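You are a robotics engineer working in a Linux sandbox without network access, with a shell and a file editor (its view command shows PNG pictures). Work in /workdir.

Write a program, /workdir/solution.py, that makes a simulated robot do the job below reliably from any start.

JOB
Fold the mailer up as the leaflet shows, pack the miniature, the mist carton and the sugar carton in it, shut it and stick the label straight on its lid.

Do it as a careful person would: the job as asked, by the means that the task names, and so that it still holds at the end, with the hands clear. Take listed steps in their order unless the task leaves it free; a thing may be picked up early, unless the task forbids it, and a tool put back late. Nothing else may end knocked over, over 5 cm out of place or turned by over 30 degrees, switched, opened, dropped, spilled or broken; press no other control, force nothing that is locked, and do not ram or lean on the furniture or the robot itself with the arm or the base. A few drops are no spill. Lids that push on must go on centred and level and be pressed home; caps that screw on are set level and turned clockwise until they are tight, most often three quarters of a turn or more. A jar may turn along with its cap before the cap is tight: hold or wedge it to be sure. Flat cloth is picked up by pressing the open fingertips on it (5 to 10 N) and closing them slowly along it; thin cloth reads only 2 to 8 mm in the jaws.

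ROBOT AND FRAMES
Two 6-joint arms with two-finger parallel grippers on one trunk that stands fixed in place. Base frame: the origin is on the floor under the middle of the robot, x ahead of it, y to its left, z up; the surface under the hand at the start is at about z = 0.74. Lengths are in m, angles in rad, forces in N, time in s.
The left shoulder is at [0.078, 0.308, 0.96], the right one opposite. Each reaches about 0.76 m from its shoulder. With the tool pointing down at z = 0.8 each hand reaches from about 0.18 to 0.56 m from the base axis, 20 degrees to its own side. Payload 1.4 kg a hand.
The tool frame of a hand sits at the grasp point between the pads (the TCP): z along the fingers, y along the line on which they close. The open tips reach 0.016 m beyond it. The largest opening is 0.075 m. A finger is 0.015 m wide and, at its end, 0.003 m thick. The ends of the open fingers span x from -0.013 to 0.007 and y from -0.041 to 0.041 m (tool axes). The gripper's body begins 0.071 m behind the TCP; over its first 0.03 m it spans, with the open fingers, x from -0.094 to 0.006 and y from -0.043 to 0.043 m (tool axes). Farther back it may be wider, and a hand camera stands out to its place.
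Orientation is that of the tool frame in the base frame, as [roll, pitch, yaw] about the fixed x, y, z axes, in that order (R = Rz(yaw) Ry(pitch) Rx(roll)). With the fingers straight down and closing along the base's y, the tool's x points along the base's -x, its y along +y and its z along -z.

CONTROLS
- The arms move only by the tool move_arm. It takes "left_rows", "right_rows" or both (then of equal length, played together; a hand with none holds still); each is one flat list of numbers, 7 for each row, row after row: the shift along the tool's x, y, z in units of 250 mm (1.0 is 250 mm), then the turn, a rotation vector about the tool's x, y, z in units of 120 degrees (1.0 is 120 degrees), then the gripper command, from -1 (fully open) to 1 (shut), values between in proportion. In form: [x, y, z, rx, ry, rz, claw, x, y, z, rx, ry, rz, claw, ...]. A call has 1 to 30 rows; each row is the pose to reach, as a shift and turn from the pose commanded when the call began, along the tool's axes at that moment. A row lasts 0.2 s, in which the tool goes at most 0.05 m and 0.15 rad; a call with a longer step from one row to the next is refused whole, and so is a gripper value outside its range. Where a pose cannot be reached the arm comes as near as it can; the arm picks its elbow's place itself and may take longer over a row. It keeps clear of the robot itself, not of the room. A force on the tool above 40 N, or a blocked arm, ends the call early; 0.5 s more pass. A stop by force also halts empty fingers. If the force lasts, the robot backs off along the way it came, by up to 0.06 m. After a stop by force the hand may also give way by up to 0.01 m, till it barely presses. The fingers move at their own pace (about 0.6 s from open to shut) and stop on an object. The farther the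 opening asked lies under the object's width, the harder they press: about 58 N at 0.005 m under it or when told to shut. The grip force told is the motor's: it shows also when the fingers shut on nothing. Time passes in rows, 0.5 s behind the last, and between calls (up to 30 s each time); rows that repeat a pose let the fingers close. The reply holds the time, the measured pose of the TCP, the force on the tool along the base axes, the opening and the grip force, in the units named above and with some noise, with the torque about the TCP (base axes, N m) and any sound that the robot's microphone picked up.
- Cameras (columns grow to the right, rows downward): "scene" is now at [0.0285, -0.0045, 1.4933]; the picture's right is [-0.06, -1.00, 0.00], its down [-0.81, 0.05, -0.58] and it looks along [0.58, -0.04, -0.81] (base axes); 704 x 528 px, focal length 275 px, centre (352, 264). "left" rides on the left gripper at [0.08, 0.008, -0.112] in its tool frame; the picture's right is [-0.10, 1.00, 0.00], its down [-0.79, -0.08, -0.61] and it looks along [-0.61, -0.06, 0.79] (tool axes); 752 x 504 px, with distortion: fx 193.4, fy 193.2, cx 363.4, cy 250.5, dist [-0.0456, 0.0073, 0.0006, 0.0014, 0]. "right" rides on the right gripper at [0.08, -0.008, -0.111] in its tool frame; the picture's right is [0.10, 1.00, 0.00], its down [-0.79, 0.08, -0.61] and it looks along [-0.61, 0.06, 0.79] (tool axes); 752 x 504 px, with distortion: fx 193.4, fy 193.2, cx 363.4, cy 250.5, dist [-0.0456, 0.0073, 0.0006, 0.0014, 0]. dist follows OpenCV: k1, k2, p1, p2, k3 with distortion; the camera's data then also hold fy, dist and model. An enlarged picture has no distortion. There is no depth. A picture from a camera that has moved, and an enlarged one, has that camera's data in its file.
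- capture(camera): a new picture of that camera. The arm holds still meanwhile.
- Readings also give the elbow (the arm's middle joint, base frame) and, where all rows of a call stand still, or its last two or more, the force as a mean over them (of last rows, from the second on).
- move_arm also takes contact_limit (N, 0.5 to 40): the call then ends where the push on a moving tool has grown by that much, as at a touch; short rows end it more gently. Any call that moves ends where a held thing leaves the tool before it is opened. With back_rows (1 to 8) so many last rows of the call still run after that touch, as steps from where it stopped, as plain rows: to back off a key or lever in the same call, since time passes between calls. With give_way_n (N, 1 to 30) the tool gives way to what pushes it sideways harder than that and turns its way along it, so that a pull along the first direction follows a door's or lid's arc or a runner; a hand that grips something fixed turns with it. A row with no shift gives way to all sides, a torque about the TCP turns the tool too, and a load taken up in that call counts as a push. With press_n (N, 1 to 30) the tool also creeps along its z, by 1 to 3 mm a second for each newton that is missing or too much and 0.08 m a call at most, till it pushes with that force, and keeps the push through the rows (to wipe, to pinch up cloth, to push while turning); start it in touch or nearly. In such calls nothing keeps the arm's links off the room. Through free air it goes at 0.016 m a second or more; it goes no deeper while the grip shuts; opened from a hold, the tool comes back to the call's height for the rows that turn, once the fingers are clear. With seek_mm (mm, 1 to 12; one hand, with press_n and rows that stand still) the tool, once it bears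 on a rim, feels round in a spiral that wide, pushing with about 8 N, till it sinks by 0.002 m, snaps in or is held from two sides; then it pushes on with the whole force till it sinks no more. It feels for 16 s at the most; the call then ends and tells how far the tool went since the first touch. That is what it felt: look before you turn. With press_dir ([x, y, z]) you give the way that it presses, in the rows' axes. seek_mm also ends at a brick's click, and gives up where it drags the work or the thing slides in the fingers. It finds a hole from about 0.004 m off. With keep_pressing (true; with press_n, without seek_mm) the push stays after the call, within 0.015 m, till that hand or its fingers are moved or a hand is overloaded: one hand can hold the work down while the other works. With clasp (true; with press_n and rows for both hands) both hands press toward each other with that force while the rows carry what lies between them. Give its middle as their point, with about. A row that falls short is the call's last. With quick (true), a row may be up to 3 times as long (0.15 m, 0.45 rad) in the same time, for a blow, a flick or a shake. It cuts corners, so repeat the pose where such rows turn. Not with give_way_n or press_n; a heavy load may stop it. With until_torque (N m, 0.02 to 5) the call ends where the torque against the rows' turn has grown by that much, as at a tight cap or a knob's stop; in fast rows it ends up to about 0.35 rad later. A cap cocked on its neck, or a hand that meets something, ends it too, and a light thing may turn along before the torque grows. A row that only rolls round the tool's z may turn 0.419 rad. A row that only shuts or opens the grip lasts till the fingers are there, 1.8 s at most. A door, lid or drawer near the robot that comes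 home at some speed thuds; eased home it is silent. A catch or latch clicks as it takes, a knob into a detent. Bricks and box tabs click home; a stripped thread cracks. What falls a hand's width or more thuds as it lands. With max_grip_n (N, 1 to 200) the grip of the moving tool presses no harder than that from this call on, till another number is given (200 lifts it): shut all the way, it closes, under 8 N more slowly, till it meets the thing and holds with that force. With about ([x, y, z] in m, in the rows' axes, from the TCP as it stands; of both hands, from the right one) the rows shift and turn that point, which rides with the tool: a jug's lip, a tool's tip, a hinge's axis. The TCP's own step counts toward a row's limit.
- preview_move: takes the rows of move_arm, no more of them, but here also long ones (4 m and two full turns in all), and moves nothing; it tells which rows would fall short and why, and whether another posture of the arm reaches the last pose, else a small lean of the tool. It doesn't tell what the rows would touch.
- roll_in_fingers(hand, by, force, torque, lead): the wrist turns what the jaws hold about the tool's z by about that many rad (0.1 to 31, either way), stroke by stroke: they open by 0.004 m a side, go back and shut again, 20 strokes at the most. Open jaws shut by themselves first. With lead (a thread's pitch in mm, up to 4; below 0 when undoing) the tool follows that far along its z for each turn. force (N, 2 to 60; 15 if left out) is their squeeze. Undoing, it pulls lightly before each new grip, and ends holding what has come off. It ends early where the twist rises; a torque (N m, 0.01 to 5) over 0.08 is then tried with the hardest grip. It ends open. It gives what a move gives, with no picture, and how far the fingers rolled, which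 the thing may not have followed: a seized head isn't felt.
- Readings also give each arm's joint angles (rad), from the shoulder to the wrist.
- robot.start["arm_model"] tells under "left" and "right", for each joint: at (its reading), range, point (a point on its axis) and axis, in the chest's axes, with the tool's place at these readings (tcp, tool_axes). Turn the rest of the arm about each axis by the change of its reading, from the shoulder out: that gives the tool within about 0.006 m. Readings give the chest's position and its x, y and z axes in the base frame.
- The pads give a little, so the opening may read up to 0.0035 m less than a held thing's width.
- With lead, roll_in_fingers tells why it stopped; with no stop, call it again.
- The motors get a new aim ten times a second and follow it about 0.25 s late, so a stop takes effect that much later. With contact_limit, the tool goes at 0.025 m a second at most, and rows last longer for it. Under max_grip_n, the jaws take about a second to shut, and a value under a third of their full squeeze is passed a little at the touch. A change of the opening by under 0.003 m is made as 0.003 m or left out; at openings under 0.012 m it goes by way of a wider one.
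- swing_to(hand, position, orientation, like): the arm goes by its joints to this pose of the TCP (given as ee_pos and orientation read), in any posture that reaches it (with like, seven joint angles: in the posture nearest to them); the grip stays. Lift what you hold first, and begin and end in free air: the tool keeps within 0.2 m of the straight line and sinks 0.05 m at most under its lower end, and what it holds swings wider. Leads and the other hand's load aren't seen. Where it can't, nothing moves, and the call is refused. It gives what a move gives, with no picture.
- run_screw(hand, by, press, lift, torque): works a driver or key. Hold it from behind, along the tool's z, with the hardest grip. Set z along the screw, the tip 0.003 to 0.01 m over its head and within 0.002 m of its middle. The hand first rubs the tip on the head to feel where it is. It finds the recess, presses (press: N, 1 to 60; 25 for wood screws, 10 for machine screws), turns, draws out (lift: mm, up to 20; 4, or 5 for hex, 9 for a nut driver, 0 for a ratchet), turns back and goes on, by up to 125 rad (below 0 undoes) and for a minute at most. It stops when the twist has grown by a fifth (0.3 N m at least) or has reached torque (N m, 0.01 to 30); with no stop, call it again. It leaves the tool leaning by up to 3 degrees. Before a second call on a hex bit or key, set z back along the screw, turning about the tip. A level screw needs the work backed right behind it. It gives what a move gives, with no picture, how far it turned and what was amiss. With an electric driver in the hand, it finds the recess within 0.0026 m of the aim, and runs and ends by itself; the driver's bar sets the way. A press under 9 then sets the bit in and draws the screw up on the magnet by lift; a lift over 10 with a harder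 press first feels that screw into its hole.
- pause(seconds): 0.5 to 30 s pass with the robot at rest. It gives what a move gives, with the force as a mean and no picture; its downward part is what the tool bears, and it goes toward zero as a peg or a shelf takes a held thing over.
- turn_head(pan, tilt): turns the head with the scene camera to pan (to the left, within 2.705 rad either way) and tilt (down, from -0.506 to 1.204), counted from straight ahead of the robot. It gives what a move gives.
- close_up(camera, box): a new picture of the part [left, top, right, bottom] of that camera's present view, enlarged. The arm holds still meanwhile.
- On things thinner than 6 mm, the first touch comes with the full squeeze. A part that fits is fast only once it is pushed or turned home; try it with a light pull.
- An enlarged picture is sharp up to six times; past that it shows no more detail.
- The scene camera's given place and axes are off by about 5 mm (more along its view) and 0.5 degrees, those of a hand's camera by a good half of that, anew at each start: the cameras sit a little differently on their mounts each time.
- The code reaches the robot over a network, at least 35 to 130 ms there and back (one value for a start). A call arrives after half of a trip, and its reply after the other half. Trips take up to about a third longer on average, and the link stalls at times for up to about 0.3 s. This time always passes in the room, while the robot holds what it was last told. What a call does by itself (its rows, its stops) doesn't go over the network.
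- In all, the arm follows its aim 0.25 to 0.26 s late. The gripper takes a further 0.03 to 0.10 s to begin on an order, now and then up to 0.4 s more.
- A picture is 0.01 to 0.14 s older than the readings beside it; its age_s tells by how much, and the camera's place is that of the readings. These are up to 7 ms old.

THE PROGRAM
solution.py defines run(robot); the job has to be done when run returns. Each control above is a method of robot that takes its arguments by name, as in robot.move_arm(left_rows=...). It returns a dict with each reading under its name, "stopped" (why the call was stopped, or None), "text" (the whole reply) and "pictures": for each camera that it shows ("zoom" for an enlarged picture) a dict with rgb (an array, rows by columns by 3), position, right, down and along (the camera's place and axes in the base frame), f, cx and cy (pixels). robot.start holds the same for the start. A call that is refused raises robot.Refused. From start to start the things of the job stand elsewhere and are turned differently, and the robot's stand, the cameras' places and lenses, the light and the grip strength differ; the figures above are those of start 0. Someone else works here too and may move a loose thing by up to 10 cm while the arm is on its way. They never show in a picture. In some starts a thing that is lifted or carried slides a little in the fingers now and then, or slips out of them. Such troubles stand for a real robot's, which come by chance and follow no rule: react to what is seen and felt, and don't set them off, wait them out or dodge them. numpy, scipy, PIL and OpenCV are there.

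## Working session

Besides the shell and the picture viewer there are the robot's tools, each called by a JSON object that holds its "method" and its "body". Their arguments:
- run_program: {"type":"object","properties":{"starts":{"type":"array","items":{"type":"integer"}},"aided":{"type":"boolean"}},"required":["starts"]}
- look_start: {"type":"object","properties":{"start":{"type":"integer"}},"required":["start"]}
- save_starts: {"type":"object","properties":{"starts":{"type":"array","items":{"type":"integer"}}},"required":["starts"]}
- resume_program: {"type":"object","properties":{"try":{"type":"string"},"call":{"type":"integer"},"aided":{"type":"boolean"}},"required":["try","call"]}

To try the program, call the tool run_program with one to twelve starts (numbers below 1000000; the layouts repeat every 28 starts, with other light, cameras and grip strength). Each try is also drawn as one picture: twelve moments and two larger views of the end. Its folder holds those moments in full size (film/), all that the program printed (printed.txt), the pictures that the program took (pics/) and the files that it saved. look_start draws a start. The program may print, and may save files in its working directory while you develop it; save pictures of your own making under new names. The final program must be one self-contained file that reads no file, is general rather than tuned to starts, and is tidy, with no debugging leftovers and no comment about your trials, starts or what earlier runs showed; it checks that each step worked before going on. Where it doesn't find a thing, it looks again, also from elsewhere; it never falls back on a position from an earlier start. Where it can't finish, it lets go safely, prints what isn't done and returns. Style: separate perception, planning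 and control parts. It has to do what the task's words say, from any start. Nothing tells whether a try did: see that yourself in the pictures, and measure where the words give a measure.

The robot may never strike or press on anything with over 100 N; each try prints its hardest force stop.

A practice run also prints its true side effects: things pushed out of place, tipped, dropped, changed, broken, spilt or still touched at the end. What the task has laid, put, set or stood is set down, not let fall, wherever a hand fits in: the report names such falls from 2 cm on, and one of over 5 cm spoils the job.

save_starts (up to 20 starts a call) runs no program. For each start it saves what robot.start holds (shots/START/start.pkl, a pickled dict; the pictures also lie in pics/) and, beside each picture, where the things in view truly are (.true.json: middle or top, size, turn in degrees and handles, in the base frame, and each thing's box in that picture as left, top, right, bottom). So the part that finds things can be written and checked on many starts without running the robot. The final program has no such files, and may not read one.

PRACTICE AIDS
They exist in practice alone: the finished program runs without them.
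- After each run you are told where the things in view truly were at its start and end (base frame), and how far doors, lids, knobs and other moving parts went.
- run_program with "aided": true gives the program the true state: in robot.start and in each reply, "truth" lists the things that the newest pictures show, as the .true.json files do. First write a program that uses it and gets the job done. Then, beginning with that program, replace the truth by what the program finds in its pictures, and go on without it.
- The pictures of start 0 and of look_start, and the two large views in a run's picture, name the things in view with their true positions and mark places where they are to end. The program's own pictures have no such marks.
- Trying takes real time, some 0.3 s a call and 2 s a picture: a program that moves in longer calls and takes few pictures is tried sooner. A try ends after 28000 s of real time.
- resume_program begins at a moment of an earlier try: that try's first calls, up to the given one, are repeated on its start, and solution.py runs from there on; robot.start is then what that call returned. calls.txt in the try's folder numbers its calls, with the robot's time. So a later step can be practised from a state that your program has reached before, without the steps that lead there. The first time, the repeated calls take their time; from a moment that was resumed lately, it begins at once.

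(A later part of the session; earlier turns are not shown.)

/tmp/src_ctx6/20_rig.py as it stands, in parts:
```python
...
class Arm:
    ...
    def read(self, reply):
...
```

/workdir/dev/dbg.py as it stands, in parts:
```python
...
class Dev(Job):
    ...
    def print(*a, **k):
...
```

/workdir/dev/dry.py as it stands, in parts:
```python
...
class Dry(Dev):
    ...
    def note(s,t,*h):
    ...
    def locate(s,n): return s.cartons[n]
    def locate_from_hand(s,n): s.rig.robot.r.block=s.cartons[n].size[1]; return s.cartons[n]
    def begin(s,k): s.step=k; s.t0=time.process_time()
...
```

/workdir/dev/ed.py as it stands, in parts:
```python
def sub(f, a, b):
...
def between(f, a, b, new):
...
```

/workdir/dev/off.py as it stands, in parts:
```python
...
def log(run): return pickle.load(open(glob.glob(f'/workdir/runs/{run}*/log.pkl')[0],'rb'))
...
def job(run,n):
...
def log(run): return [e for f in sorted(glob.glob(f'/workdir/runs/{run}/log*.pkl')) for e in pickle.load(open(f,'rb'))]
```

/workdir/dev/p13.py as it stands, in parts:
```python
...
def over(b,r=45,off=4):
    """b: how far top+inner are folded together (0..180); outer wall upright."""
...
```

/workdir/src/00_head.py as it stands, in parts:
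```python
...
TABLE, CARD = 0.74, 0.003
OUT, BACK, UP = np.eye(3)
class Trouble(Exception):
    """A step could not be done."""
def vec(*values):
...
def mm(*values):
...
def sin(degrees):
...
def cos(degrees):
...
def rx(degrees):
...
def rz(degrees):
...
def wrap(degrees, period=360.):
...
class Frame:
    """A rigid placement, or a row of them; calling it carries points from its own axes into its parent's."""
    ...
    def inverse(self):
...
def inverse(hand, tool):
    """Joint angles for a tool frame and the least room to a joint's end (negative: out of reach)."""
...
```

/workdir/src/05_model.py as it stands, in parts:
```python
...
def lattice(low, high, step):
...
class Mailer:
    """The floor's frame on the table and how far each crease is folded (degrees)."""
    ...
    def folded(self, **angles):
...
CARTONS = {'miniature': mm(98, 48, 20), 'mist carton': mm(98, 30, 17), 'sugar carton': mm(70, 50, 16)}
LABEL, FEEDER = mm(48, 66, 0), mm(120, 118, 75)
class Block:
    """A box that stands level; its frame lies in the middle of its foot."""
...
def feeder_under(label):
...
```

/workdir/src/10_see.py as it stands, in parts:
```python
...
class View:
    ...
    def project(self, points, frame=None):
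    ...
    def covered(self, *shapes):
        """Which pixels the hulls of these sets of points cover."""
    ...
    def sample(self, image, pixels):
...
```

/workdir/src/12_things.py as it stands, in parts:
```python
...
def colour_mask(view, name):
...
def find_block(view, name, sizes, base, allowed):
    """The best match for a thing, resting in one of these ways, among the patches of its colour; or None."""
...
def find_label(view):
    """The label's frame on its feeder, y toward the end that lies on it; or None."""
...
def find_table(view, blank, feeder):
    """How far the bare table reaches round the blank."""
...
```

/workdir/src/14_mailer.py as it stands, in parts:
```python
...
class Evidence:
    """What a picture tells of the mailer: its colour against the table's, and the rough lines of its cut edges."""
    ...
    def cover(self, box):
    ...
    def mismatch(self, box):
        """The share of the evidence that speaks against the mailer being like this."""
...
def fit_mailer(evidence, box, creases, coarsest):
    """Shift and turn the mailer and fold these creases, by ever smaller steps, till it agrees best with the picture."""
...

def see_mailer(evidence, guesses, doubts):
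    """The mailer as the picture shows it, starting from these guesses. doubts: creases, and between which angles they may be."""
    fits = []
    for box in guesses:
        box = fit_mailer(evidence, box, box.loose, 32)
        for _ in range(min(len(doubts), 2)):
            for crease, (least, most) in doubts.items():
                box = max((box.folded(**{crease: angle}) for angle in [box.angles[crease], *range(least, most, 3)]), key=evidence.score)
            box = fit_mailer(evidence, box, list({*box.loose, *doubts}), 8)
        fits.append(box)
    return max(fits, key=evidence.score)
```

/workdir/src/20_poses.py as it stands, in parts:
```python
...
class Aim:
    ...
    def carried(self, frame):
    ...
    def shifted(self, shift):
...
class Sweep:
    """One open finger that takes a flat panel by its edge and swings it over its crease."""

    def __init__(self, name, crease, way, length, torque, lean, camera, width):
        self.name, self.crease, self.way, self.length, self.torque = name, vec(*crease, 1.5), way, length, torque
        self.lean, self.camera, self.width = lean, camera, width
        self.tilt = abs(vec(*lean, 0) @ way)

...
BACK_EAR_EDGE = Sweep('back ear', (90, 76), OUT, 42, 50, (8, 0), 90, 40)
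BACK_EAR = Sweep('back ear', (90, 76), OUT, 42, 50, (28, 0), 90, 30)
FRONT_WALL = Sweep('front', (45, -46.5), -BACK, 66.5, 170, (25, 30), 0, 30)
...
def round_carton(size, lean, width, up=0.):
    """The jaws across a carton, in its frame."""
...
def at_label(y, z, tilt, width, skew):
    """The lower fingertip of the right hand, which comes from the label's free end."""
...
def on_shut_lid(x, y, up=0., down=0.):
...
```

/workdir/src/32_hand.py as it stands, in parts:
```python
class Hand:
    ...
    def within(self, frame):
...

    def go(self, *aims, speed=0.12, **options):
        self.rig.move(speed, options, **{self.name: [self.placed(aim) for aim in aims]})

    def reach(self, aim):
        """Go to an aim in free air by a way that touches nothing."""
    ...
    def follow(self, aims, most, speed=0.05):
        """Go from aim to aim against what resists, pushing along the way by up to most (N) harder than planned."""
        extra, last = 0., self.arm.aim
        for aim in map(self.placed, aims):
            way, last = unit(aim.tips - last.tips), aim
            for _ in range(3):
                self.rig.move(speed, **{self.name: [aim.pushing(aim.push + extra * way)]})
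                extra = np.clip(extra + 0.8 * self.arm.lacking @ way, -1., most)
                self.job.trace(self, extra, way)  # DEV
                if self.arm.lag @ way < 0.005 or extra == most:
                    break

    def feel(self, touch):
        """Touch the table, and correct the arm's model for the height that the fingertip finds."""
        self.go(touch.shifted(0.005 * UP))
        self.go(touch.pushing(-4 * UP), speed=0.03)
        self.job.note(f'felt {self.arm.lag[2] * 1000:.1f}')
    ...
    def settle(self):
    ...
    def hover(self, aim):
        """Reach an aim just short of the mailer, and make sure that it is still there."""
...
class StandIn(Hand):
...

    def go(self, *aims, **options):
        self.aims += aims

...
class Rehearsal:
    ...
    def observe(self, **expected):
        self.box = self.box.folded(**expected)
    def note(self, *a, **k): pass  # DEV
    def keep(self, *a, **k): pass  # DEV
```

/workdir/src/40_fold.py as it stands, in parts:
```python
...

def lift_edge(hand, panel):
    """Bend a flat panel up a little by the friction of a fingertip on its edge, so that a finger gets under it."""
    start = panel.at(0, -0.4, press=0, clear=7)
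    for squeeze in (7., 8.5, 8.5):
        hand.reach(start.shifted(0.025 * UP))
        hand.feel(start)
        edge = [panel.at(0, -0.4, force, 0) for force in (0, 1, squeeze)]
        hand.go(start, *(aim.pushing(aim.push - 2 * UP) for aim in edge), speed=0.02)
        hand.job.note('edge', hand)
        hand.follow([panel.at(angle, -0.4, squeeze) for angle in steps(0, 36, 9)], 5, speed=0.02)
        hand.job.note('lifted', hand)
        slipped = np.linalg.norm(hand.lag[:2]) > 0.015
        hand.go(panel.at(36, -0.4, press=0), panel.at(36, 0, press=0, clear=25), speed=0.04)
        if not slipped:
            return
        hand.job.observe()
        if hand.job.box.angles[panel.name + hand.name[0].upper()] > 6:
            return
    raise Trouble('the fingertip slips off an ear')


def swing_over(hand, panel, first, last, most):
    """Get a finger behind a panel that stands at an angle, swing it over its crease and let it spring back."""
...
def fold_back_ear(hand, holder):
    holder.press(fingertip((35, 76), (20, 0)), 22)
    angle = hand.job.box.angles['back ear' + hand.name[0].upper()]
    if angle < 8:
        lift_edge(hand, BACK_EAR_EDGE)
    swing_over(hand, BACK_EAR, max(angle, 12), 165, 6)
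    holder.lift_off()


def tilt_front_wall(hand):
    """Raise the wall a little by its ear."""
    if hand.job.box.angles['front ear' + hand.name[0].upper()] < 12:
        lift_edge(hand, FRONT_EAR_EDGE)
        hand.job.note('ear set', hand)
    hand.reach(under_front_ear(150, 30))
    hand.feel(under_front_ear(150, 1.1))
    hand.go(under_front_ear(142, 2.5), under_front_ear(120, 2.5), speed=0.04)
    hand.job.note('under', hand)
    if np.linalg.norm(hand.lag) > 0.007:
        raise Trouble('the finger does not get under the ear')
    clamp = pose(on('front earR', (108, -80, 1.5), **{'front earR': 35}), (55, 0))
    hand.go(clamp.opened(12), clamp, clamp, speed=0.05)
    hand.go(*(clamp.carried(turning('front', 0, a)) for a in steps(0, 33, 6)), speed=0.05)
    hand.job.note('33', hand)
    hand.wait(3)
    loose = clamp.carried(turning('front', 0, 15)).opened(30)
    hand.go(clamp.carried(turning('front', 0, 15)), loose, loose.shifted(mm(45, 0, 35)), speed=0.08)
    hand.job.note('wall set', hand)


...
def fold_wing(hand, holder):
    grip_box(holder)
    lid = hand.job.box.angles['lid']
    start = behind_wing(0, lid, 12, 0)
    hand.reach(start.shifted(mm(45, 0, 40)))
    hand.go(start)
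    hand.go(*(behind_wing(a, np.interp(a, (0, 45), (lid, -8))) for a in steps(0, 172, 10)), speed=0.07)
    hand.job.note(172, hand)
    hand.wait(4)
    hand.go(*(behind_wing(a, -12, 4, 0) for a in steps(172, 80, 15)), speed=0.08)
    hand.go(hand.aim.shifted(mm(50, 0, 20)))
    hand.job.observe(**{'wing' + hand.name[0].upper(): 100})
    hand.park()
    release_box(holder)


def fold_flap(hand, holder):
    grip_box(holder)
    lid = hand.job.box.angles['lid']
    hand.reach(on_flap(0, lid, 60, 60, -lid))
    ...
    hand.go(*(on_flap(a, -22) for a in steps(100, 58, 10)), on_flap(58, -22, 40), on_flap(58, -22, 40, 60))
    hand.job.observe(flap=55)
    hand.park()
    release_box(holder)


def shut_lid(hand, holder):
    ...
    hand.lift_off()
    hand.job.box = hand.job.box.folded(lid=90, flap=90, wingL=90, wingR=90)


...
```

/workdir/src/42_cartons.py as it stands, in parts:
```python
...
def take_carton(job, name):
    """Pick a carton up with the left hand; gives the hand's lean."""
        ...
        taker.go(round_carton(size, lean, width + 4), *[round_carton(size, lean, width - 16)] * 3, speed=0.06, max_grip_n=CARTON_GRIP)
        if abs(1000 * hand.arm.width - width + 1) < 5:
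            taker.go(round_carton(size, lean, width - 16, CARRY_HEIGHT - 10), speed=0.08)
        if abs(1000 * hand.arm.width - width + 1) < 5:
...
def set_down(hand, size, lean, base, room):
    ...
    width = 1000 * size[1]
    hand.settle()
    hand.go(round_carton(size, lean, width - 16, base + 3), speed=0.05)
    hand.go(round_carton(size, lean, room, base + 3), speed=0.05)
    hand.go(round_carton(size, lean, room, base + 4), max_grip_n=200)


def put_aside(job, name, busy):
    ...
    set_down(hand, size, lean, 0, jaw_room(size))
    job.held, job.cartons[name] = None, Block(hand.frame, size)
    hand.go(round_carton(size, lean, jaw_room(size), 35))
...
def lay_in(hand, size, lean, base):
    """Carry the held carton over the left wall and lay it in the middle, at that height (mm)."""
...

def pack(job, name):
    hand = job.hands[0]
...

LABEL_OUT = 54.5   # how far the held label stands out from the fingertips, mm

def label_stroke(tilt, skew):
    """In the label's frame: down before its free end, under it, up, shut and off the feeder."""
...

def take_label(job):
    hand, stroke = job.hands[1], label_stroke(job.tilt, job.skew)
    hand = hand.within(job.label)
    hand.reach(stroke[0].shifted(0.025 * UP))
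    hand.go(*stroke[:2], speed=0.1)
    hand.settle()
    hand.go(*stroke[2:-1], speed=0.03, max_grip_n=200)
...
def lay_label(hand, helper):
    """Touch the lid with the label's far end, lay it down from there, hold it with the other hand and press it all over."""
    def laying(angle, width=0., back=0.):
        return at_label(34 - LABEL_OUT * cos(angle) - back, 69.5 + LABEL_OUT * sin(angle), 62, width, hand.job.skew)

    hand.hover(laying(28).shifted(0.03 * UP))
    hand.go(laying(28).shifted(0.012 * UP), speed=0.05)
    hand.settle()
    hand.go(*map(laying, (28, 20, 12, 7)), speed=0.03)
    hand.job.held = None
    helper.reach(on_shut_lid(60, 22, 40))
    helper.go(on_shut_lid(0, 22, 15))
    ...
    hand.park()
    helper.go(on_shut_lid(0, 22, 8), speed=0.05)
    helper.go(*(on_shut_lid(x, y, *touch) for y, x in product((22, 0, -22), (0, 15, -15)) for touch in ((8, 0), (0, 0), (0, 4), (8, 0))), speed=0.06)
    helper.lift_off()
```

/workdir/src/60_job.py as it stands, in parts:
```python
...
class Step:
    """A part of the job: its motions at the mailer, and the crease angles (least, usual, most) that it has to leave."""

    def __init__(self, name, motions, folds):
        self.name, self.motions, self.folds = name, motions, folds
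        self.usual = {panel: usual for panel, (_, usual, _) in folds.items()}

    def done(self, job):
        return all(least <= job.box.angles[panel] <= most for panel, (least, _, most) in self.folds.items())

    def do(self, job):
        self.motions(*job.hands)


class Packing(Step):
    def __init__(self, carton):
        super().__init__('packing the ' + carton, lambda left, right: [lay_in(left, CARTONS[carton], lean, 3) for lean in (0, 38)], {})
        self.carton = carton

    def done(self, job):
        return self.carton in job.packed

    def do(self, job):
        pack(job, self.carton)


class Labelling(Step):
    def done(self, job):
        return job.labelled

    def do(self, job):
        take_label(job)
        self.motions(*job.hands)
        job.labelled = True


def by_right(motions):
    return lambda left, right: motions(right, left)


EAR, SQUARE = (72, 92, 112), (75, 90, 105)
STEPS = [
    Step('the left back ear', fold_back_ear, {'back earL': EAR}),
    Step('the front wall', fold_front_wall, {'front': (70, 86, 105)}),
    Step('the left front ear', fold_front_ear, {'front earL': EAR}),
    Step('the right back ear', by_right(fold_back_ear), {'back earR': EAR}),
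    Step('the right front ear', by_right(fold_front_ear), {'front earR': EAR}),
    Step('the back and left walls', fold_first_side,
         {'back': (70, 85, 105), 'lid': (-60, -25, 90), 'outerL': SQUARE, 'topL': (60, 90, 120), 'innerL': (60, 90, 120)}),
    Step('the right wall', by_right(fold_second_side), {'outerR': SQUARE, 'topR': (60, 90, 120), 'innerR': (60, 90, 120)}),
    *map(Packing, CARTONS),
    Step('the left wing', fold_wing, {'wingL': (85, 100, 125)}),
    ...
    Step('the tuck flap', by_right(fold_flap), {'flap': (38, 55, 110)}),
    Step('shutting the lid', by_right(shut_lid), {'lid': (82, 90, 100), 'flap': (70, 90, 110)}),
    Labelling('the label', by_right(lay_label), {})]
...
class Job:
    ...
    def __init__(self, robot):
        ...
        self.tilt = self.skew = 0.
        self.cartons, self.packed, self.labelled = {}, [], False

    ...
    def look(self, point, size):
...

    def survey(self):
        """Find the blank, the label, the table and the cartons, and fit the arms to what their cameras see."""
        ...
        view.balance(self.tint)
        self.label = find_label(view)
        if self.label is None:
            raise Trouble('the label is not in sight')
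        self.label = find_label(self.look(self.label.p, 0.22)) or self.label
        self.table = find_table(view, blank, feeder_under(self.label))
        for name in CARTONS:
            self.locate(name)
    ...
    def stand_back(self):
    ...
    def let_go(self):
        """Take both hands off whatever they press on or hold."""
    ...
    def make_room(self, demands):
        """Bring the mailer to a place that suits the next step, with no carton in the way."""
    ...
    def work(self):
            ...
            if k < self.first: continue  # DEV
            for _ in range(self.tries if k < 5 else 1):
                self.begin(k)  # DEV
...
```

View /workdir/pics/m.png

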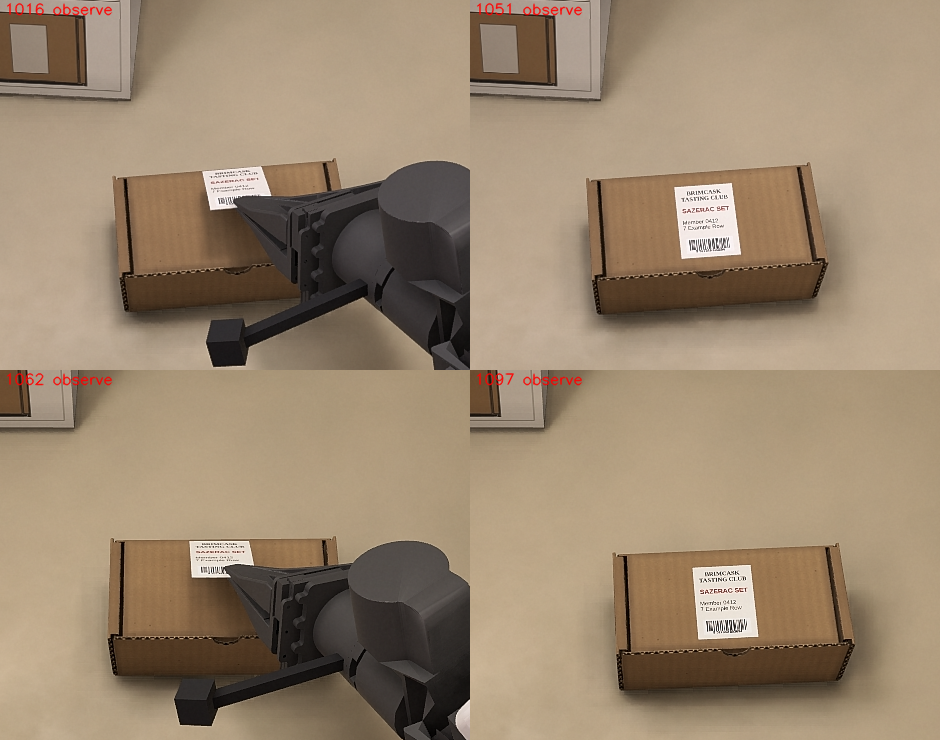

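```bash
cd /workdir && cat dev/ed.py && cat > /tmp/e.py <<'E'
exec(open('/workdir/dev/ed.py').read())
s=open('/workdir/src/14_mailer.py').read()
s=s[:s.index('def see_mailer')]+'''def search_mailer(evidence, box):
    """The mailer's place, if it has been moved a long way."""
    shifts = range(-120, 121, 40)
    guesses = [Mailer(box.frame @ Frame(mm(x, y, 0), rz(turn)), box.angles) for x, y, turn in product(shifts, shifts, range(-48, 49, 16))]
    guesses.sort(key=lambda guess: -evidence.card[evidence.cover(guess)].sum())
    return max((fit_mailer(evidence, guess, [], 16) for guess in [box] + guesses[:4]), key=evidence.score)


def see_mailer(evidence, box, doubts):
    """The mailer as the picture shows it, starting from what is expected. The creases in doubt may be at any angle."""
    box = fit_mailer(evidence, box, box.loose, 32)
    for _ in range(min(len(doubts), 2)):
        for crease in doubts:
            angles = range(-45, 70, 3) if crease == 'lid' else range(-6, 130, 3)
            box = max((box.folded(**{crease: angle}) for angle in [box.angles[crease], *angles]), key=evidence.score)
        box = fit_mailer(evidence, box, sorted({*box.loose, *doubts}), 8)
    return box


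def lid_is_down(view, box):
    """Whether the mailer's top is plain card all over."""
    light = view.sample(view.light, view.project(box.frame(lattice(mm(-70, -34, 69), mm(70, 36, 69), 0.002))))
    return np.mean(np.abs(np.log(light / np.median(light))) > 0.22) < 0.01


def lies_in(view, box, name):
    """Whether a carton's colour shows inside the open mailer."""
    patches = cv2.morphologyEx(np.uint8(colour_mask(view, name)), cv2.MORPH_OPEN, np.ones((5, 5)))
    return patches[view.covered(Block(box.frame, mm(170, 88, 68)).corners)].mean() > 0.045


def label_offset(view, expected):
    """How the label lies in the frame where it is expected; None if it is not there."""
    view.frame = expected.inverse() @ view.frame
    block = find_block(view, 'label', [LABEL], 0., lambda middle: np.linalg.norm(middle) < 0.04)
    return block and Frame(block.frame.p, rz(wrap(block.frame.yaw, 180)))
'''
open('/workdir/src/14_mailer.py','w').write(s)

between('60_job',"    def done(self, job):\n        return all(least","def by_right",'''    def do(self, job):
        self.motions(*job.hands)
        job.box = job.box.folded(**self.usual)

    def done(self, job):
        job.observe(self.folds)
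        return all(least <= job.box.angles[panel] <= most for panel, (least, _, most) in self.folds.items())


class Packing(Step):
    def __init__(self, carton):
        super().__init__('packing the ' + carton, lambda left, right: [lay_in(left, CARTONS[carton], lean, 3) for lean in (0, 38)], {})
        self.carton = carton

    def do(self, job):
        lean = take_carton(job, self.carton)
        lay_in(job.hands[0], job.held.size, lean, 3 + sum(1000 * CARTONS[other][2] for other in job.packed))

    def done(self, job):
        if lies_in(job.observe(), job.box, self.carton):
            job.packed.append(self.carton)
            job.cartons.pop(self.carton, None)
        return self.carton in job.packed


class Shutting(Step):
    def done(self, job):
        expected = job.box
        if lid_is_down(job.observe(**self.usual), job.box):
            return True
        job.box = expected
        job.observe(['lid', 'flap'], lid=0, flap=65, wingL=100, wingR=100)
        return False


class Labelling(Step):
    def do(self, job):
        take_label(job)
        self.motions(*job.hands)

    def done(self, job):
        offset = label_offset(job.observe(), job.box.frame @ Frame(mm(0, 0, 69)))
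        job.note(f'label {offset and (offset.p.round(4), offset.yaw)}')
        return offset is not None and abs(offset.yaw) < 10


''')
sub('60_job','''    def __init__(self, name, motions, folds):
        self.name, self.motions, self.folds = name, motions, folds
        self.usual = {panel: usual for panel, (_, usual, _) in folds.items()}
''','''    def __init__(self, name, motions, folds, locks=()):
        self.name, self.motions, self.folds = name, motions, folds
        self.usual = {**dict.fromkeys(locks, 90), **{panel: usual for panel, (_, usual, _) in folds.items()}}
''')
sub('60_job','''"""A part of the job: its motions at the mailer, and the crease angles (least, usual, most) that it has to leave."""''','''"""A part of the job: its motions, the crease angles (least, usual, most) that it has to leave, and the creases it locks square."""''')
between('60_job',"    Step('the back and left walls'","    *map(Packing",'''    Step('the back and left walls', fold_first_side, {'outerL': SQUARE, 'lid': (-60, -25, 20)},
         ['front', 'back', 'front earL', 'back earL', 'topL', 'innerL']),
    Step('the right wall', by_right(fold_second_side), {'outerR': SQUARE}, ['front earR', 'back earR', 'topR', 'innerR']),
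''')
sub('60_job',"Step('shutting the lid', by_right(shut_lid), {'lid': (82, 90, 100), 'flap': (70, 90, 110)}),","Shutting('shutting the lid', by_right(shut_lid), {}, ['lid', 'flap', 'wingL', 'wingR']),")
sub('60_job',"self.cartons, self.packed, self.labelled = {}, [], False","self.cartons, self.packed = {}, []")
sub('60_job','''    def survey(self):''','''    def evidence(self, size):
        arms = [part for arm in self.rig.arms.values() for part in arm.parts]
        return Evidence(self.look(self.box.frame(mm(0, 50, 40)), size), self.table, arms)

    def observe(self, doubts=(), **expected):
        """Look where the mailer is and how it is folded, farther round if it is not as expected; gives the picture."""
        self.box = self.box.folded(**expected)
        for again in (True, True, False):
            evidence = self.evidence(0.46)
            seen = see_mailer(evidence, self.box, doubts)
            if again and evidence.mismatch(seen) > 0.1:
                self.box = search_mailer(self.evidence(0.8), self.box)
            elif again and np.linalg.norm(seen.frame.p - self.box.frame.p) > 0.025:
                self.box = Mailer(seen.frame, self.box.angles)
            else:
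                self.box = seen
                return evidence.view

    def label_offset(self, expected):
        """How the held label lies in the frame, counted from the mailer's, where it should be."""
        offset = label_offset(self.look(self.box.frame(expected.p), 0.25), self.box.frame @ expected)
        self.note(f'held label {offset and (offset.p.round(4), offset.yaw)}')
        if offset is None:
            raise Trouble('the label is not in the fingers')
        return offset

    def survey(self):''')
sub('60_job','''        self.label = find_label(view)
        if self.label is None:
            raise Trouble('the label is not in sight')
        self.label = find_label(self.look(self.label.p, 0.22)) or self.label
        self.table = find_table(view, blank, feeder_under(self.label))
''','''        self.locate_label()
        self.table = find_table(view, blank, feeder_under(self.label))
        self.observe()
''')
sub('60_job','''    def locate_from_hand(''','''    def locate_label(self):
        """Find the label on its feeder."""
        for middle, size in ((vec(0.45, 0, TABLE), 1.05), (vec(0.4, -0.35, TABLE), 0.55), (vec(0.4, 0.35, TABLE), 0.55)):
            label = find_label(self.look(middle, size))
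            if label:
                self.label = find_label(self.look(label.p, 0.22)) or label
                return
        raise Trouble('the label is not in sight')

    def locate_from_hand(''')
between('60_job',"            for _ in range(self.tries if","                    break\n            else:",'''            for _ in range(3):
                self.begin(k)  # DEV
                try:
                    self.make_room(demands[k:])
                    step.do(self)
                    self.stand_back()
                except Trouble as trouble:
                    print(f'{step.name}: {trouble}')
                    self.let_go()
                if step.done(self):
''')
sub('40_fold','''        if not slipped:
            return
        hand.job.observe()
        if hand.job.box.angles[panel.name + hand.name[0].upper()] > 6:
            return
    raise Trouble('the fingertip slips off an ear')
''','''        if not slipped:
            return
        hand.job.observe()
''')
sub('40_fold','''    if angle < 8:
        lift_edge(hand, BACK_EAR_EDGE)
    swing_over(hand, BACK_EAR, max(angle, 12), 165, 6)''','''    if angle < RAISED:
        lift_edge(hand, BACK_EAR_EDGE)
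    swing_over(hand, BACK_EAR, max(angle - 12, 12), 165, 6)''')
sub('40_fold',"hand.name[0].upper()] < 12:","hand.name[0].upper()] < RAISED:")
sub('40_fold','''    if angle < 8:
        tilt_front_wall(hand)
    swing_over(hand, FRONT_WALL, max(angle, 12), 155, 10)''','''    if angle < RAISED:
        tilt_front_wall(hand)
    swing_over(hand, FRONT_WALL, max(angle - 12, 12), 155, 10)''')
sub('40_fold','def lift_edge(hand, panel):','''RAISED = 22.   # from this angle on, a finger surely gets under a panel


def lift_edge(hand, panel):''')
sub('40_fold',"    hand.job.observe(**{'wing' + hand.name[0].upper(): 100})\n","    hand.job.box = hand.job.box.folded(**{'wing' + hand.name[0].upper(): 100})\n")
sub('40_fold',"    hand.job.observe(flap=55)\n","    hand.job.box = hand.job.box.folded(flap=55)\n")
sub('40_fold',"    hand.job.box = hand.job.box.folded(lid=90, flap=90, wingL=90, wingR=90)\n","")
sub('20_poses',"    def __init__(self, name, crease, way, length, torque, lean, camera, width):\n        self.name, self.crease, self.way, self.length, self.torque = name, vec","    def __init__(self, crease, way, length, torque, lean, camera, width):\n        self.crease, self.way, self.length, self.torque = vec")
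s=open('/workdir/src/20_poses.py').read()
import re
s=re.sub(r"Sweep\('[a-z ]+', ","Sweep(",s); open('/workdir/src/20_poses.py','w').write(s)

# cartons
between('42_cartons','def pack(job, name):','LABEL_OUT = ','')
sub('42_cartons','''        if abs(1000 * hand.arm.width - width + 1) < 5:
            taker.go(round''','''        if hand.holds(width):
            taker.go(round''')
sub('42_cartons','''        if abs(1000 * hand.arm.width - width + 1) < 5:
            job.held''','''        if hand.holds(width):
            job.held''')
sub('42_cartons','''    hand.settle()
    hand.go(round_carton(size, lean, width - 16, base + 3), speed=0.05)
''','''    hand.settle()
    if not hand.holds(width):
        raise Trouble('the carton has slipped out of the fingers')
    hand.go(round_carton(size, lean, width - 16, base + 3), speed=0.05)
''')
sub('42_cartons','''base + 4), max_grip_n=200)
''','''base + 4), max_grip_n=200)
    hand.job.held = None
''')
sub('42_cartons',"job.held, job.cartons[name] = None, Block(hand.frame, size)","job.cartons[name] = Block(hand.frame, size)")
sub('32_hand','''    def go(self, *aims, speed=0.12''','''    def holds(self, width):
        """Whether the jaws have stopped on a thing of that width (mm)."""
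        return abs(1000 * self.arm.width - width + 1) < 5

    def go(self, *aims, speed=0.12''')
sub('32_hand','''    def go(self, *aims, **options):
        self.aims''','''    def holds(self, width):
        return True

    def go(self, *aims, **options):
        self.aims''')
sub('32_hand','''        self.box = self.box.folded(**expected)
''','''        self.box = self.box.folded(**expected)

    def label_offset(self, expected):
        return Frame()
''')
between('42_cartons','def take_label(job):','    hand.go(*stroke[:2]','''def take_label(job):
    job.locate_label()
    job.table.feeder = feeder_under(job.label)
    hand, stroke = job.hands[1].within(job.label), label_stroke(job.tilt, job.skew)
    hand.reach(stroke[0].shifted(0.025 * UP))
''')
between('42_cartons','''    def laying(angle''','''    hand.go(laying(28).shifted(0.012''','''    def laying(angle, width=0., back=0.):
        return at_label(34 - LABEL_OUT * cos(angle) - back, 69.5 + LABEL_OUT * sin(angle), 62, width, hand.job.skew).carried(straighten)

    straighten = Frame()
    hand.hover(laying(28).shifted(0.03 * UP))
    offset = hand.job.label_offset(Frame(mm(0, 34, 99.5), rx(-28)) @ Frame(mm(0, -33, 0)))
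    if abs(offset.yaw) > 3 or abs(offset.p[0]) > 0.006:
        straighten = Frame(offset.p * (1, 0, 0), offset.R).inverse()
''')
sub('42_cartons',"for touch in ((8, 0), (0, 0), (0, 4), (8, 0))), speed=0.06)","for touch in dab), speed=0.06)")
sub('42_cartons',"    helper.go(on_shut_lid(0, 22, 8), speed=0.05)\n","    dab = (14, 0), (5, 0), (0, 0), (0, 4), (0, 4), (4, 0), (14, 0)\n")
E
python3 /tmp/e.py && grep -n "locate_label\|def wrap" -A0 src/*.py | head; sed -n '/^def take_label/,$p' src/42_cartons.py | head -20; cat dev/dry.py
```

```text
def sub(f, a, b):
    f = '/workdir/src/' + f + '.py' if '/' not in f else f
    s = open(f).read(); assert s.count(a) == 1, (f, a, s.count(a)); open(f, 'w').write(s.replace(a, b))
def between(f, a, b, new):
    f = '/workdir/src/' + f + '.py' if '/' not in f else f
    s = open(f).read(); i = s.index(a); k = s.index(b, i) if b else len(s); open(f, 'w').write(s[:i] + new + s[k:])
src/00_head.py:67:def wrap(degrees, period=360.):
--
src/42_cartons.py:109:    job.locate_label()
--
src/60_job.py:153:        self.locate_label()
--
src/60_job.py:196:    def locate_label(self):
def take_label(job):
    job.locate_label()
    job.table.feeder = feeder_under(job.label)
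    hand, stroke = job.hands[1].within(job.label), label_stroke(job.tilt, job.skew)
    hand.reach(stroke[0].shifted(0.025 * UP))
    hand.go(*stroke[:2], speed=0.1)
    hand.settle()
    hand.go(*stroke[2:-1], speed=0.03, max_grip_n=200)
    hand.go(stroke[-1], speed=0.05)
    job.held = Block(Frame(vec(0, 0, TIP)), mm(66, 4, LABEL_OUT))


def lay_label(hand, helper):
    """Touch the lid with the label's far end, lay it down from there, hold it with the other hand and press it all over."""
    def laying(angle, width=0., back=0.):
        return at_label(34 - LABEL_OUT * cos(angle) - back, 69.5 + LABEL_OUT * sin(angle), 62, width, hand.job.skew).carried(straighten)

    straighten = Frame()
    hand.hover(laying(28).shifted(0.03 * UP))
    offset = hand.job.label_offset(Frame(mm(0, 34, 99.5), rx(-28)) @ Frame(mm(0, -33, 0)))
exec(open('/workdir/dev/off.py').read())
class Fake:
    Refused=Exception
    def __init__(s):
        s.F={h:parked(ArmModel(h)).frame for h in HANDS}; s.w={h:OPEN for h in HANDS}; s.t=0; s.block=0; s.clamped=False; s.start=s.rep(); s.click=False
    def rep(s,text=''):
        r={'t':s.t,'stopped':None,'text':text}
        for h in HANDS:
            r[h+'_ee_pos']=s.F[h].p; r[h+'_orientation']=Rotation.from_matrix(s.F[h].R).as_euler('xyz'); r[h+'_gripper_width']=s.w[h]; r[h+'_contact_force']=[0,0,0]
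        return r
    def preview_move(s,**k): return {'text':''}
    def pause(s,seconds): s.t+=seconds; return s.rep()
    def move_arm(s,**k):
        for h in HANDS:
            if h+'_rows' in k:
                r=np.reshape(k[h+'_rows'],(-1,7)); n=len(r); r=r[-1]; s.F[h]=s.F[h]@Frame(r[:3]*.25,rotv(r[3:6]*np.radians(120))); w=(1-r[6])*OPEN/2
                if h=='left' and s.block:
                    if w<s.block: w=s.block; s.clamped=True
                    elif s.clamped: s.block=0; s.clamped=False
                s.w[h]=w
        s.t+=0.2*n+0.65
        return s.rep('heard: click' if any(abs(w-0.032)<1e-4 for w in s.w.values()) and np.random.rand()<0.7 else '')
class Dry(Dev):
    verbose=False
    def keep(s): pass
    def trace(s,*a): pass
    def note(s,t,*h):
        if t and not h and not t.startswith(("take","felt")) and (not t.startswith('places') or s.step==0): print('  ',s.step,t)
    def observe(s,**e): s.box=s.box.folded(**e)
    def locate(s,n): return s.cartons[n]
    def locate_from_hand(s,n): s.rig.robot.r.block=s.cartons[n].size[1]; return s.cartons[n]
    def begin(s,k): s.step=k; s.t0=time.process_time()
    def end(s,k):
        if time.process_time()-s.t0>8: print('  slow',k,round(time.process_time()-s.t0))
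def drag_carton(job,name,real=drag_carton):
    c=job.cartons[name]; s=choose_drag(job.obstacles('left',without=name),c)[1]; real(job,name); job.cartons[name]=Block(Frame(s)@c.frame,c.size); print('drag',name,s)
Hand.lag=np.zeros(3)
Rig.settle=lambda *a,**k:None
def dry(run):
    n=min(int(f.split('state')[-1][:-4]) for f in glob.glob(f'/workdir/runs/{run}/state*.pkl')); s=job(run,n); j=Dry(Fake())
    for k in ('tint','label','table','box','cartons','tilt','skew'): setattr(j,k,getattr(s,k))
    for h in HANDS: j.rig.arms[h].model.x=s.models[h].x; j.rig.arms[h].restart(j.rig.arms[h].command)
    print('START',run,j.tilt,j.skew); t=time.process_time()
    try: j.work()
    except Trouble as e: print('END',e)
    print('sim',round(j.rig.reply['t']),'calls',j.rig.robot.n,'cpu',round(time.process_time()-t))
if __name__=='__main__':
    for i in sys.argv[1:]: dry(i)
```

```bash
cd /workdir && cat src/22_plan.py
```

```text
# ----------------------------------------------------------------------------------------------
# Planning: routes for the hands, places for the mailer and the cartons
# ----------------------------------------------------------------------------------------------

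PLATFORM = vec(0.15, 0.865)   # the front face and the top of what the arms stand on
WEIGHT, DRAG = 10., 4.6        # the push of a hand that drags the mailer: down and along, N
PLACES = flat(*np.array(list(product(np.arange(0.34, 0.49, 0.0125), np.arange(-0.16, 0.17, 0.02), range(-130, -55, 10)))).T)


def parked(model):
    return Aim(model.tool(inverse(model.hand, Frame([0.24, 0.52 * SIDE[model.hand], 1.0], DOWN))[0]), OPEN)


def platform_room(points):
    beyond = points[..., [0, 2]] - PLATFORM
    return (np.linalg.norm(np.maximum(beyond, 0), axis=-1) + np.minimum(beyond.max(-1), 0)).min(-1)


def ease(model, aim, frames, table):
    """How much room an arm has for an aim given in these frames: 1 is plenty, 0 is none."""
    hull = hand_hull(round(aim.width * 500))
    rooms = [model.solve(frames @ aim.frame)[1] / 0.15]
    if table:
        rooms.append((table.clearance((frames @ aim.frame)(hull)).min(-1) - 0.006) / 0.025)
    told = aim.frame
    if aim.push.any():
        usual = flat(0.41, 0., -90.) if frames.p.ndim > 1 else frames
        q = inverse(model.hand, usual @ aim.frame)[0]
        told = usual.inverse() @ forward(model.hand, q + levers(model.hand, q) @ usual.R @ aim.push / STIFFNESS)
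        rooms.append(model.solve(frames @ told)[1] / 0.1)
    rooms.append((platform_room((model.foot(model.x).inverse() @ frames @ told)(hull)) - 0.008) / 0.025)
    return np.minimum(np.min(rooms, 0), 1.)


def thinned(aims):
    """Those of the aims that differ enough from each other."""
    kept, marks = [], np.zeros((0, 12))
    for aim in aims:
        mark = np.r_[aim.frame(0.1 * np.eye(3)).ravel(), 0.003 * aim.push]
        if np.all(np.abs(marks - mark).max(1) > 0.012):
            kept, marks = kept + [aim], np.vstack([marks, mark])
    return kept


class Demands:
    """The room that a step takes: the hands' aims and the mailer's shape, in the mailer's frame."""

    def __init__(self, aims, shape, models, table):
        self.aims, self.shape, self.models, self.table = {hand: thinned(aims[hand]) for hand in HANDS}, shape, models, table
        self.corners = shape.corners
        low = [aim.frame(np.vstack(hand_pieces(round(aim.width * 500)))) for hand in HANDS for aim in self.aims[hand]]
        points = np.vstack([shape.points, *low])
        self.footprint = np.unique(np.round(points[points[:, 2] < 0.034] * (100, 100, 0)), axis=0) / 100
        self.costs = self.cost(PLACES)

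    def cost(self, frames):
        least = np.minimum(self.table.clearance(frames(self.corners)).min(1) / 0.02,
                           self.table.inside(frames(self.shape.outline('floor'))).min(1) / 0.025)
        least = np.minimum(least, 1.)
        for hand in HANDS:
            for aim in self.aims[hand]:
                left = least > -0.5
                if left.any():
                    least[left] = np.minimum(least[left], ease(self.models[hand], aim, frames[left], self.table))
        askew = ((frames.p[:, 0] - 0.41) / 0.15) ** 2 + ((frames.p[:, 0] - 0.41) / 0.09) ** 6 + (wrap(frames.yaw + 90) / 70) ** 2
        return 6 * (1 - np.maximum(least, -0.5)) ** 3 + 20 * (least < 0) + askew


def plan_places(here, demands, reluctance):
    """A place for the mailer for each of the coming steps: with room to work, and few moves between them."""
    spots = Frame(np.vstack([PLACES.p, [here.p]]), np.concatenate([PLACES.R, [here.R]]))
    ahead = [np.zeros(len(spots.p))]
    for step in demands[::-1]:
        ahead.insert(0, np.r_[step.costs, step.cost(spots[-1:])] + np.minimum(ahead[0], ahead[0].min() + 1.2))
    places = [here]
    for costs in ahead[:-1]:
        way = np.linalg.norm(spots.p - places[-1].p, axis=1) + np.abs(wrap(spots.yaw - places[-1].yaw)) / 400
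        places.append(spots[np.argmin(costs + (way > 1e-6) * (reluctance if len(places) == 1 else 1.) + 2 * way)])
    return places[1:]


def slide_path(box, target, table):
    """Frames that take the mailer to a place, clear of what stands on the table and never far over its edge."""
    points = Mailer(Frame(), box.angles).points[::4]
    middle, turn = points.mean(0) * (1, 1, 0), wrap(target.yaw - box.frame.yaw)
    first, last = box.frame(middle), target(middle)
    share = np.linspace(0, 1, 4 + int(abs(turn) / 6 + np.linalg.norm(last - first) / 0.02))
    best = (-np.inf, None)
    for bow in [np.zeros(3), *lattice((-0.1, -0.12, 0), (0.1, 0.12, 0), 0.025)]:
        for angle in [turn] + [turn - 360 * np.sign(turn)] * int(abs(turn) > 120):
            x, y, _ = (first + share[:, None] * (last - first) + np.minimum(4 * np.minimum(share, 1 - share), 1)[:, None] * bow).T
            path = flat(x, y, box.frame.yaw + share * angle) @ Frame(-middle)
            room = np.minimum(table.clearance(path(points)).min(1), np.minimum(x - table.front, x - 0.25) - 0.04)
            score = np.mean(np.minimum(room, 0.015) + 3 * np.minimum(room, 0)) - 0.02 * np.linalg.norm(bow) - abs(angle) * 1e-5
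            best = max(best, (score, path), key=lambda pair: pair[0])
    return best[1]


def stroke_length(model, aim, path, table):
    """For how many frames of a path a hand can keep an aim; the fraction added tells the room that it has to spare."""
    room = np.min([ease(model, aim, path, table), ease(model, aim.shifted(0.025 * UP), path, table),
                   table.inside(path(aim.tips[None]))[:, 0] / 0.04], 0)
    count = np.argmin(np.r_[room > np.clip(room[0] - 0.1, 0.25, 0.55), False])
    return count + 0.45 * room[:max(count, 1)].min()


def slide_grip(obstacles, touches, path):
    """An aim for each hand, in the mailer's frame, with which they can drag it farthest; and how far that is."""
    options, models = {hand: [] for hand in HANDS}, {hand: obstacles[hand].model for hand in HANDS}
    for hand in HANDS:
        for aim in (touch.of(hand) for touch in touches):
            length = stroke_length(models[hand], aim, path, obstacles[hand].table)
            if length >= 2 and obstacles[hand].clearance(aim.carried(path[0]).shifted(0.02 * UP)) > 0.011:
                options[hand].append((length, aim))

    def merit(pair):
        (a, left), (b, right) = pair
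        return min(int(a), int(b)) + 6 * (min(a % 1, 0.3) + min(b % 1, 0.3)) + 4 * min(np.linalg.norm(left.tips - right.tips), 0.3)

    for (a, left), (b, right) in sorted(product(*options.values()), key=merit, reverse=True):
        grip, count = {'left': left, 'right': right}, min(int(a), int(b))
        if np.linalg.norm(left.tips - right.tips) > 0.13:
            bodies = ([np.vstack(models[hand].parts(models[hand].solve(path[k] @ aim.frame)[0], aim.width))
                       for hand, aim in grip.items()] for k in (0, count // 2, count - 1))
            if all(cKDTree(one).query(two, distance_upper_bound=0.1)[0].min() > 0.05 for one, two in bodies):
                return grip, count
    raise Trouble('the hands cannot get at the mailer to move it')


class Obstacles:
    """What one arm, with what it carries, has to keep clear of."""

    def __init__(self, model, table, points, other_arm, cargo=np.zeros((0, 3))):
        self.model, self.table, self.cargo = model, table, cargo
        self.things, self.other_arm = cKDTree(points), cKDTree(other_arm)

    def clearance(self, aim):
        q, room = self.model.solve(aim.frame)
        body = np.vstack([*self.model.parts(q, aim.width)[1:], aim.frame(self.cargo)])
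        return min(self.things.query(body, distance_upper_bound=0.03)[0].min() - 0.002, self.table.clearance(body).min(),
                   self.other_arm.query(body, distance_upper_bound=0.06)[0].min() - 0.02, body[:, 2].min() - TABLE,
                   platform_room(body) - 0.005, 20 * room)

    def raised(self, aim, way, height):
        """The straight way out of an aim till the fingertips are that high, as far as the arm reaches."""
        line = [aim]
        for distance in steps(0, max(0., TABLE + height - aim.tips[2]) / max(way[2], 0.5), 0.025):
            if self.model.solve(aim.shifted(distance * way).frame)[1] < 0.04:
                break
            line.append(aim.shifted(distance * way))
        return line

    def swing(self, first, last):
        """The way between two aims on which the joints turn evenly."""
        a, b = (self.model.solve(aim.frame)[0] for aim in (first, last))
        return [Aim(self.model.tool(a + s * (b - a)), first.width + s * (last.width - first.width))
                for s in steps(0, 1, 0.085 / max(np.abs(b - a).max(), 0.085))]

    def route(self, start, target):
        """Aims that lead from one to another without a touch."""
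        ends = [(aim.tips, self.clearance(aim)) for aim in (start, target)]

        def spare(aim):
            return self.clearance(aim) - min(0.022, *(room + 0.25 * np.linalg.norm(aim.tips - tips) - 0.004 for tips, room in ends))

        best = (-0.014, None)
        detours = [[]] + [[Aim(Frame([x, y * SIDE[self.model.hand], z], DOWN), start.width)]
                          for x, y, z in ((0.3, 0.3, 0.93), (0.27, 0.2, 0.97), (0.24, 0.5, 0.97))]
        for detour, height, upright in product(detours, (0, 0.05, 0.09, 0.13, 0.18, 0.24), (True, False)):
            out, into = (self.raised(aim, UP if upright else -aim.frame.R[:, 2], height) for aim in (start, target))
            stops = [out[-1], *detour, into[-1]]
            path = out[1:] + sum(map(self.swing, stops, stops[1:]), []) + into[-2::-1]
            worst = 0.
            for aim in path:
                worst = min(worst, spare(aim))
                if worst <= best[0]:
                    break
            if worst == 0:
                return path
            best = max(best, (worst, path), key=lambda pair: pair[0])
        if best[1] is None:
            if globals().get('WHY'): WHY(self, start, target)  # DEV
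            raise Trouble(f'the {self.model.hand} hand finds no free way')
        return best[1]


def jaw_room(size):
    return min(75., 1000 * size[1] + 24)


def choose_grasp(obstacles, carton, leans=(0, 10, 20, 30, 38)):
    """The carton's frame, turned the way the hand takes it, and the hand's lean; or None."""
    best = (0., None)
    for lean, flip in product(leans, (0, 180)):
        frame = carton.frame @ Frame(R=rz(flip))
        aims = [round_carton(carton.size, lean, jaw_room(carton.size), up) for up in (0, 45)]
        room = min(ease(obstacles.model, aim, frame, obstacles.table) for aim in aims)
        if room > 0.42:
            room = min(room, 0.6, obstacles.clearance(aims[0].carried(frame)) / 0.006)
            best = max(best, (room - lean / 300, (frame, lean)), key=lambda pair: pair[0])
    return best[1]


def choose_drag(obstacles, carton):
    """A touch on a carton that cannot be taken where it lies, and the shift after which it can; or None."""
    table, model = obstacles.table, obstacles.model
    top = 1000 * carton.frame(carton.size * UP)
    ways = [pose(top, (lean * cos(side), lean * sin(side)), camera) for lean, side, camera in product((15, 35), *[range(0, 360, 45)] * 2)]
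    touch = max(ways, key=lambda aim: min(ease(model, aim.shifted(up * UP), Frame(), table) for up in (0, 0.025)))
    gap = min(0.006, obstacles.things.query(carton.points)[0].min() - 0.001)
    for length, heading in product((0.04, 0.07, 0.1, 0.15), range(0, 360, 20)):
        shift = length * vec(cos(heading), sin(heading), 0)
        swept = np.vstack([carton.points + s * shift for s in steps(0, 1.1, 0.2)])
        if min(obstacles.things.query(swept)[0].min() - gap, table.clearance(swept).min(), table.inside(carton.frame.p + shift) - 0.03) > 0:
            if all(choose_grasp(obstacles, Block(Frame(s * shift) @ carton.frame, carton.size)) for s in (0.7, 1)):
                return touch, shift
    return None


def within_reach(obstacles, carton):
    return bool(choose_grasp(obstacles, carton) or choose_drag(obstacles, carton))


def free_spot(obstacles, carton, lean, busy):
    """Where a carton, held with that lean, can be set down away from the busy part of the table; or None."""
    table, model = obstacles.table, obstacles.model
    spots = flat(*np.array(list(product(np.arange(0.2, 0.6, 0.015), np.arange(0.1, 0.66, 0.015), range(0, 360, 30)))).T)
    outline = lattice(carton.size * (-0.5, -0.5, 0), carton.size * (0.5, 0.5, 0), 0.025)
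    spots = spots[np.minimum(table.inside(spots(outline)) - 0.008, table.clearance(spots(outline)) - 0.03).min(1) > 0]
    for aim in (round_carton(carton.size, angle, jaw_room(carton.size), up) for angle in {0, lean} for up in (0, 45)):
        spots = spots[ease(model, aim, spots, table) > 0.6]
    apart = cKDTree(busy[:, :2]).query(spots(outline)[..., :2], distance_upper_bound=0.045)[0].min(1)
    way = np.linalg.norm(spots.p - carton.frame.p, axis=1) + np.abs(wrap(spots.yaw - carton.frame.yaw)) / 2000
    for k in np.argsort(0.04 * way - np.minimum(apart, 0.04))[:40]:
        if apart[k] > 0.02 and obstacles.clearance(round_carton(carton.size, lean, jaw_room(carton.size)).carried(spots[k])) > 0.004:
            return spots[k]
    return None
```

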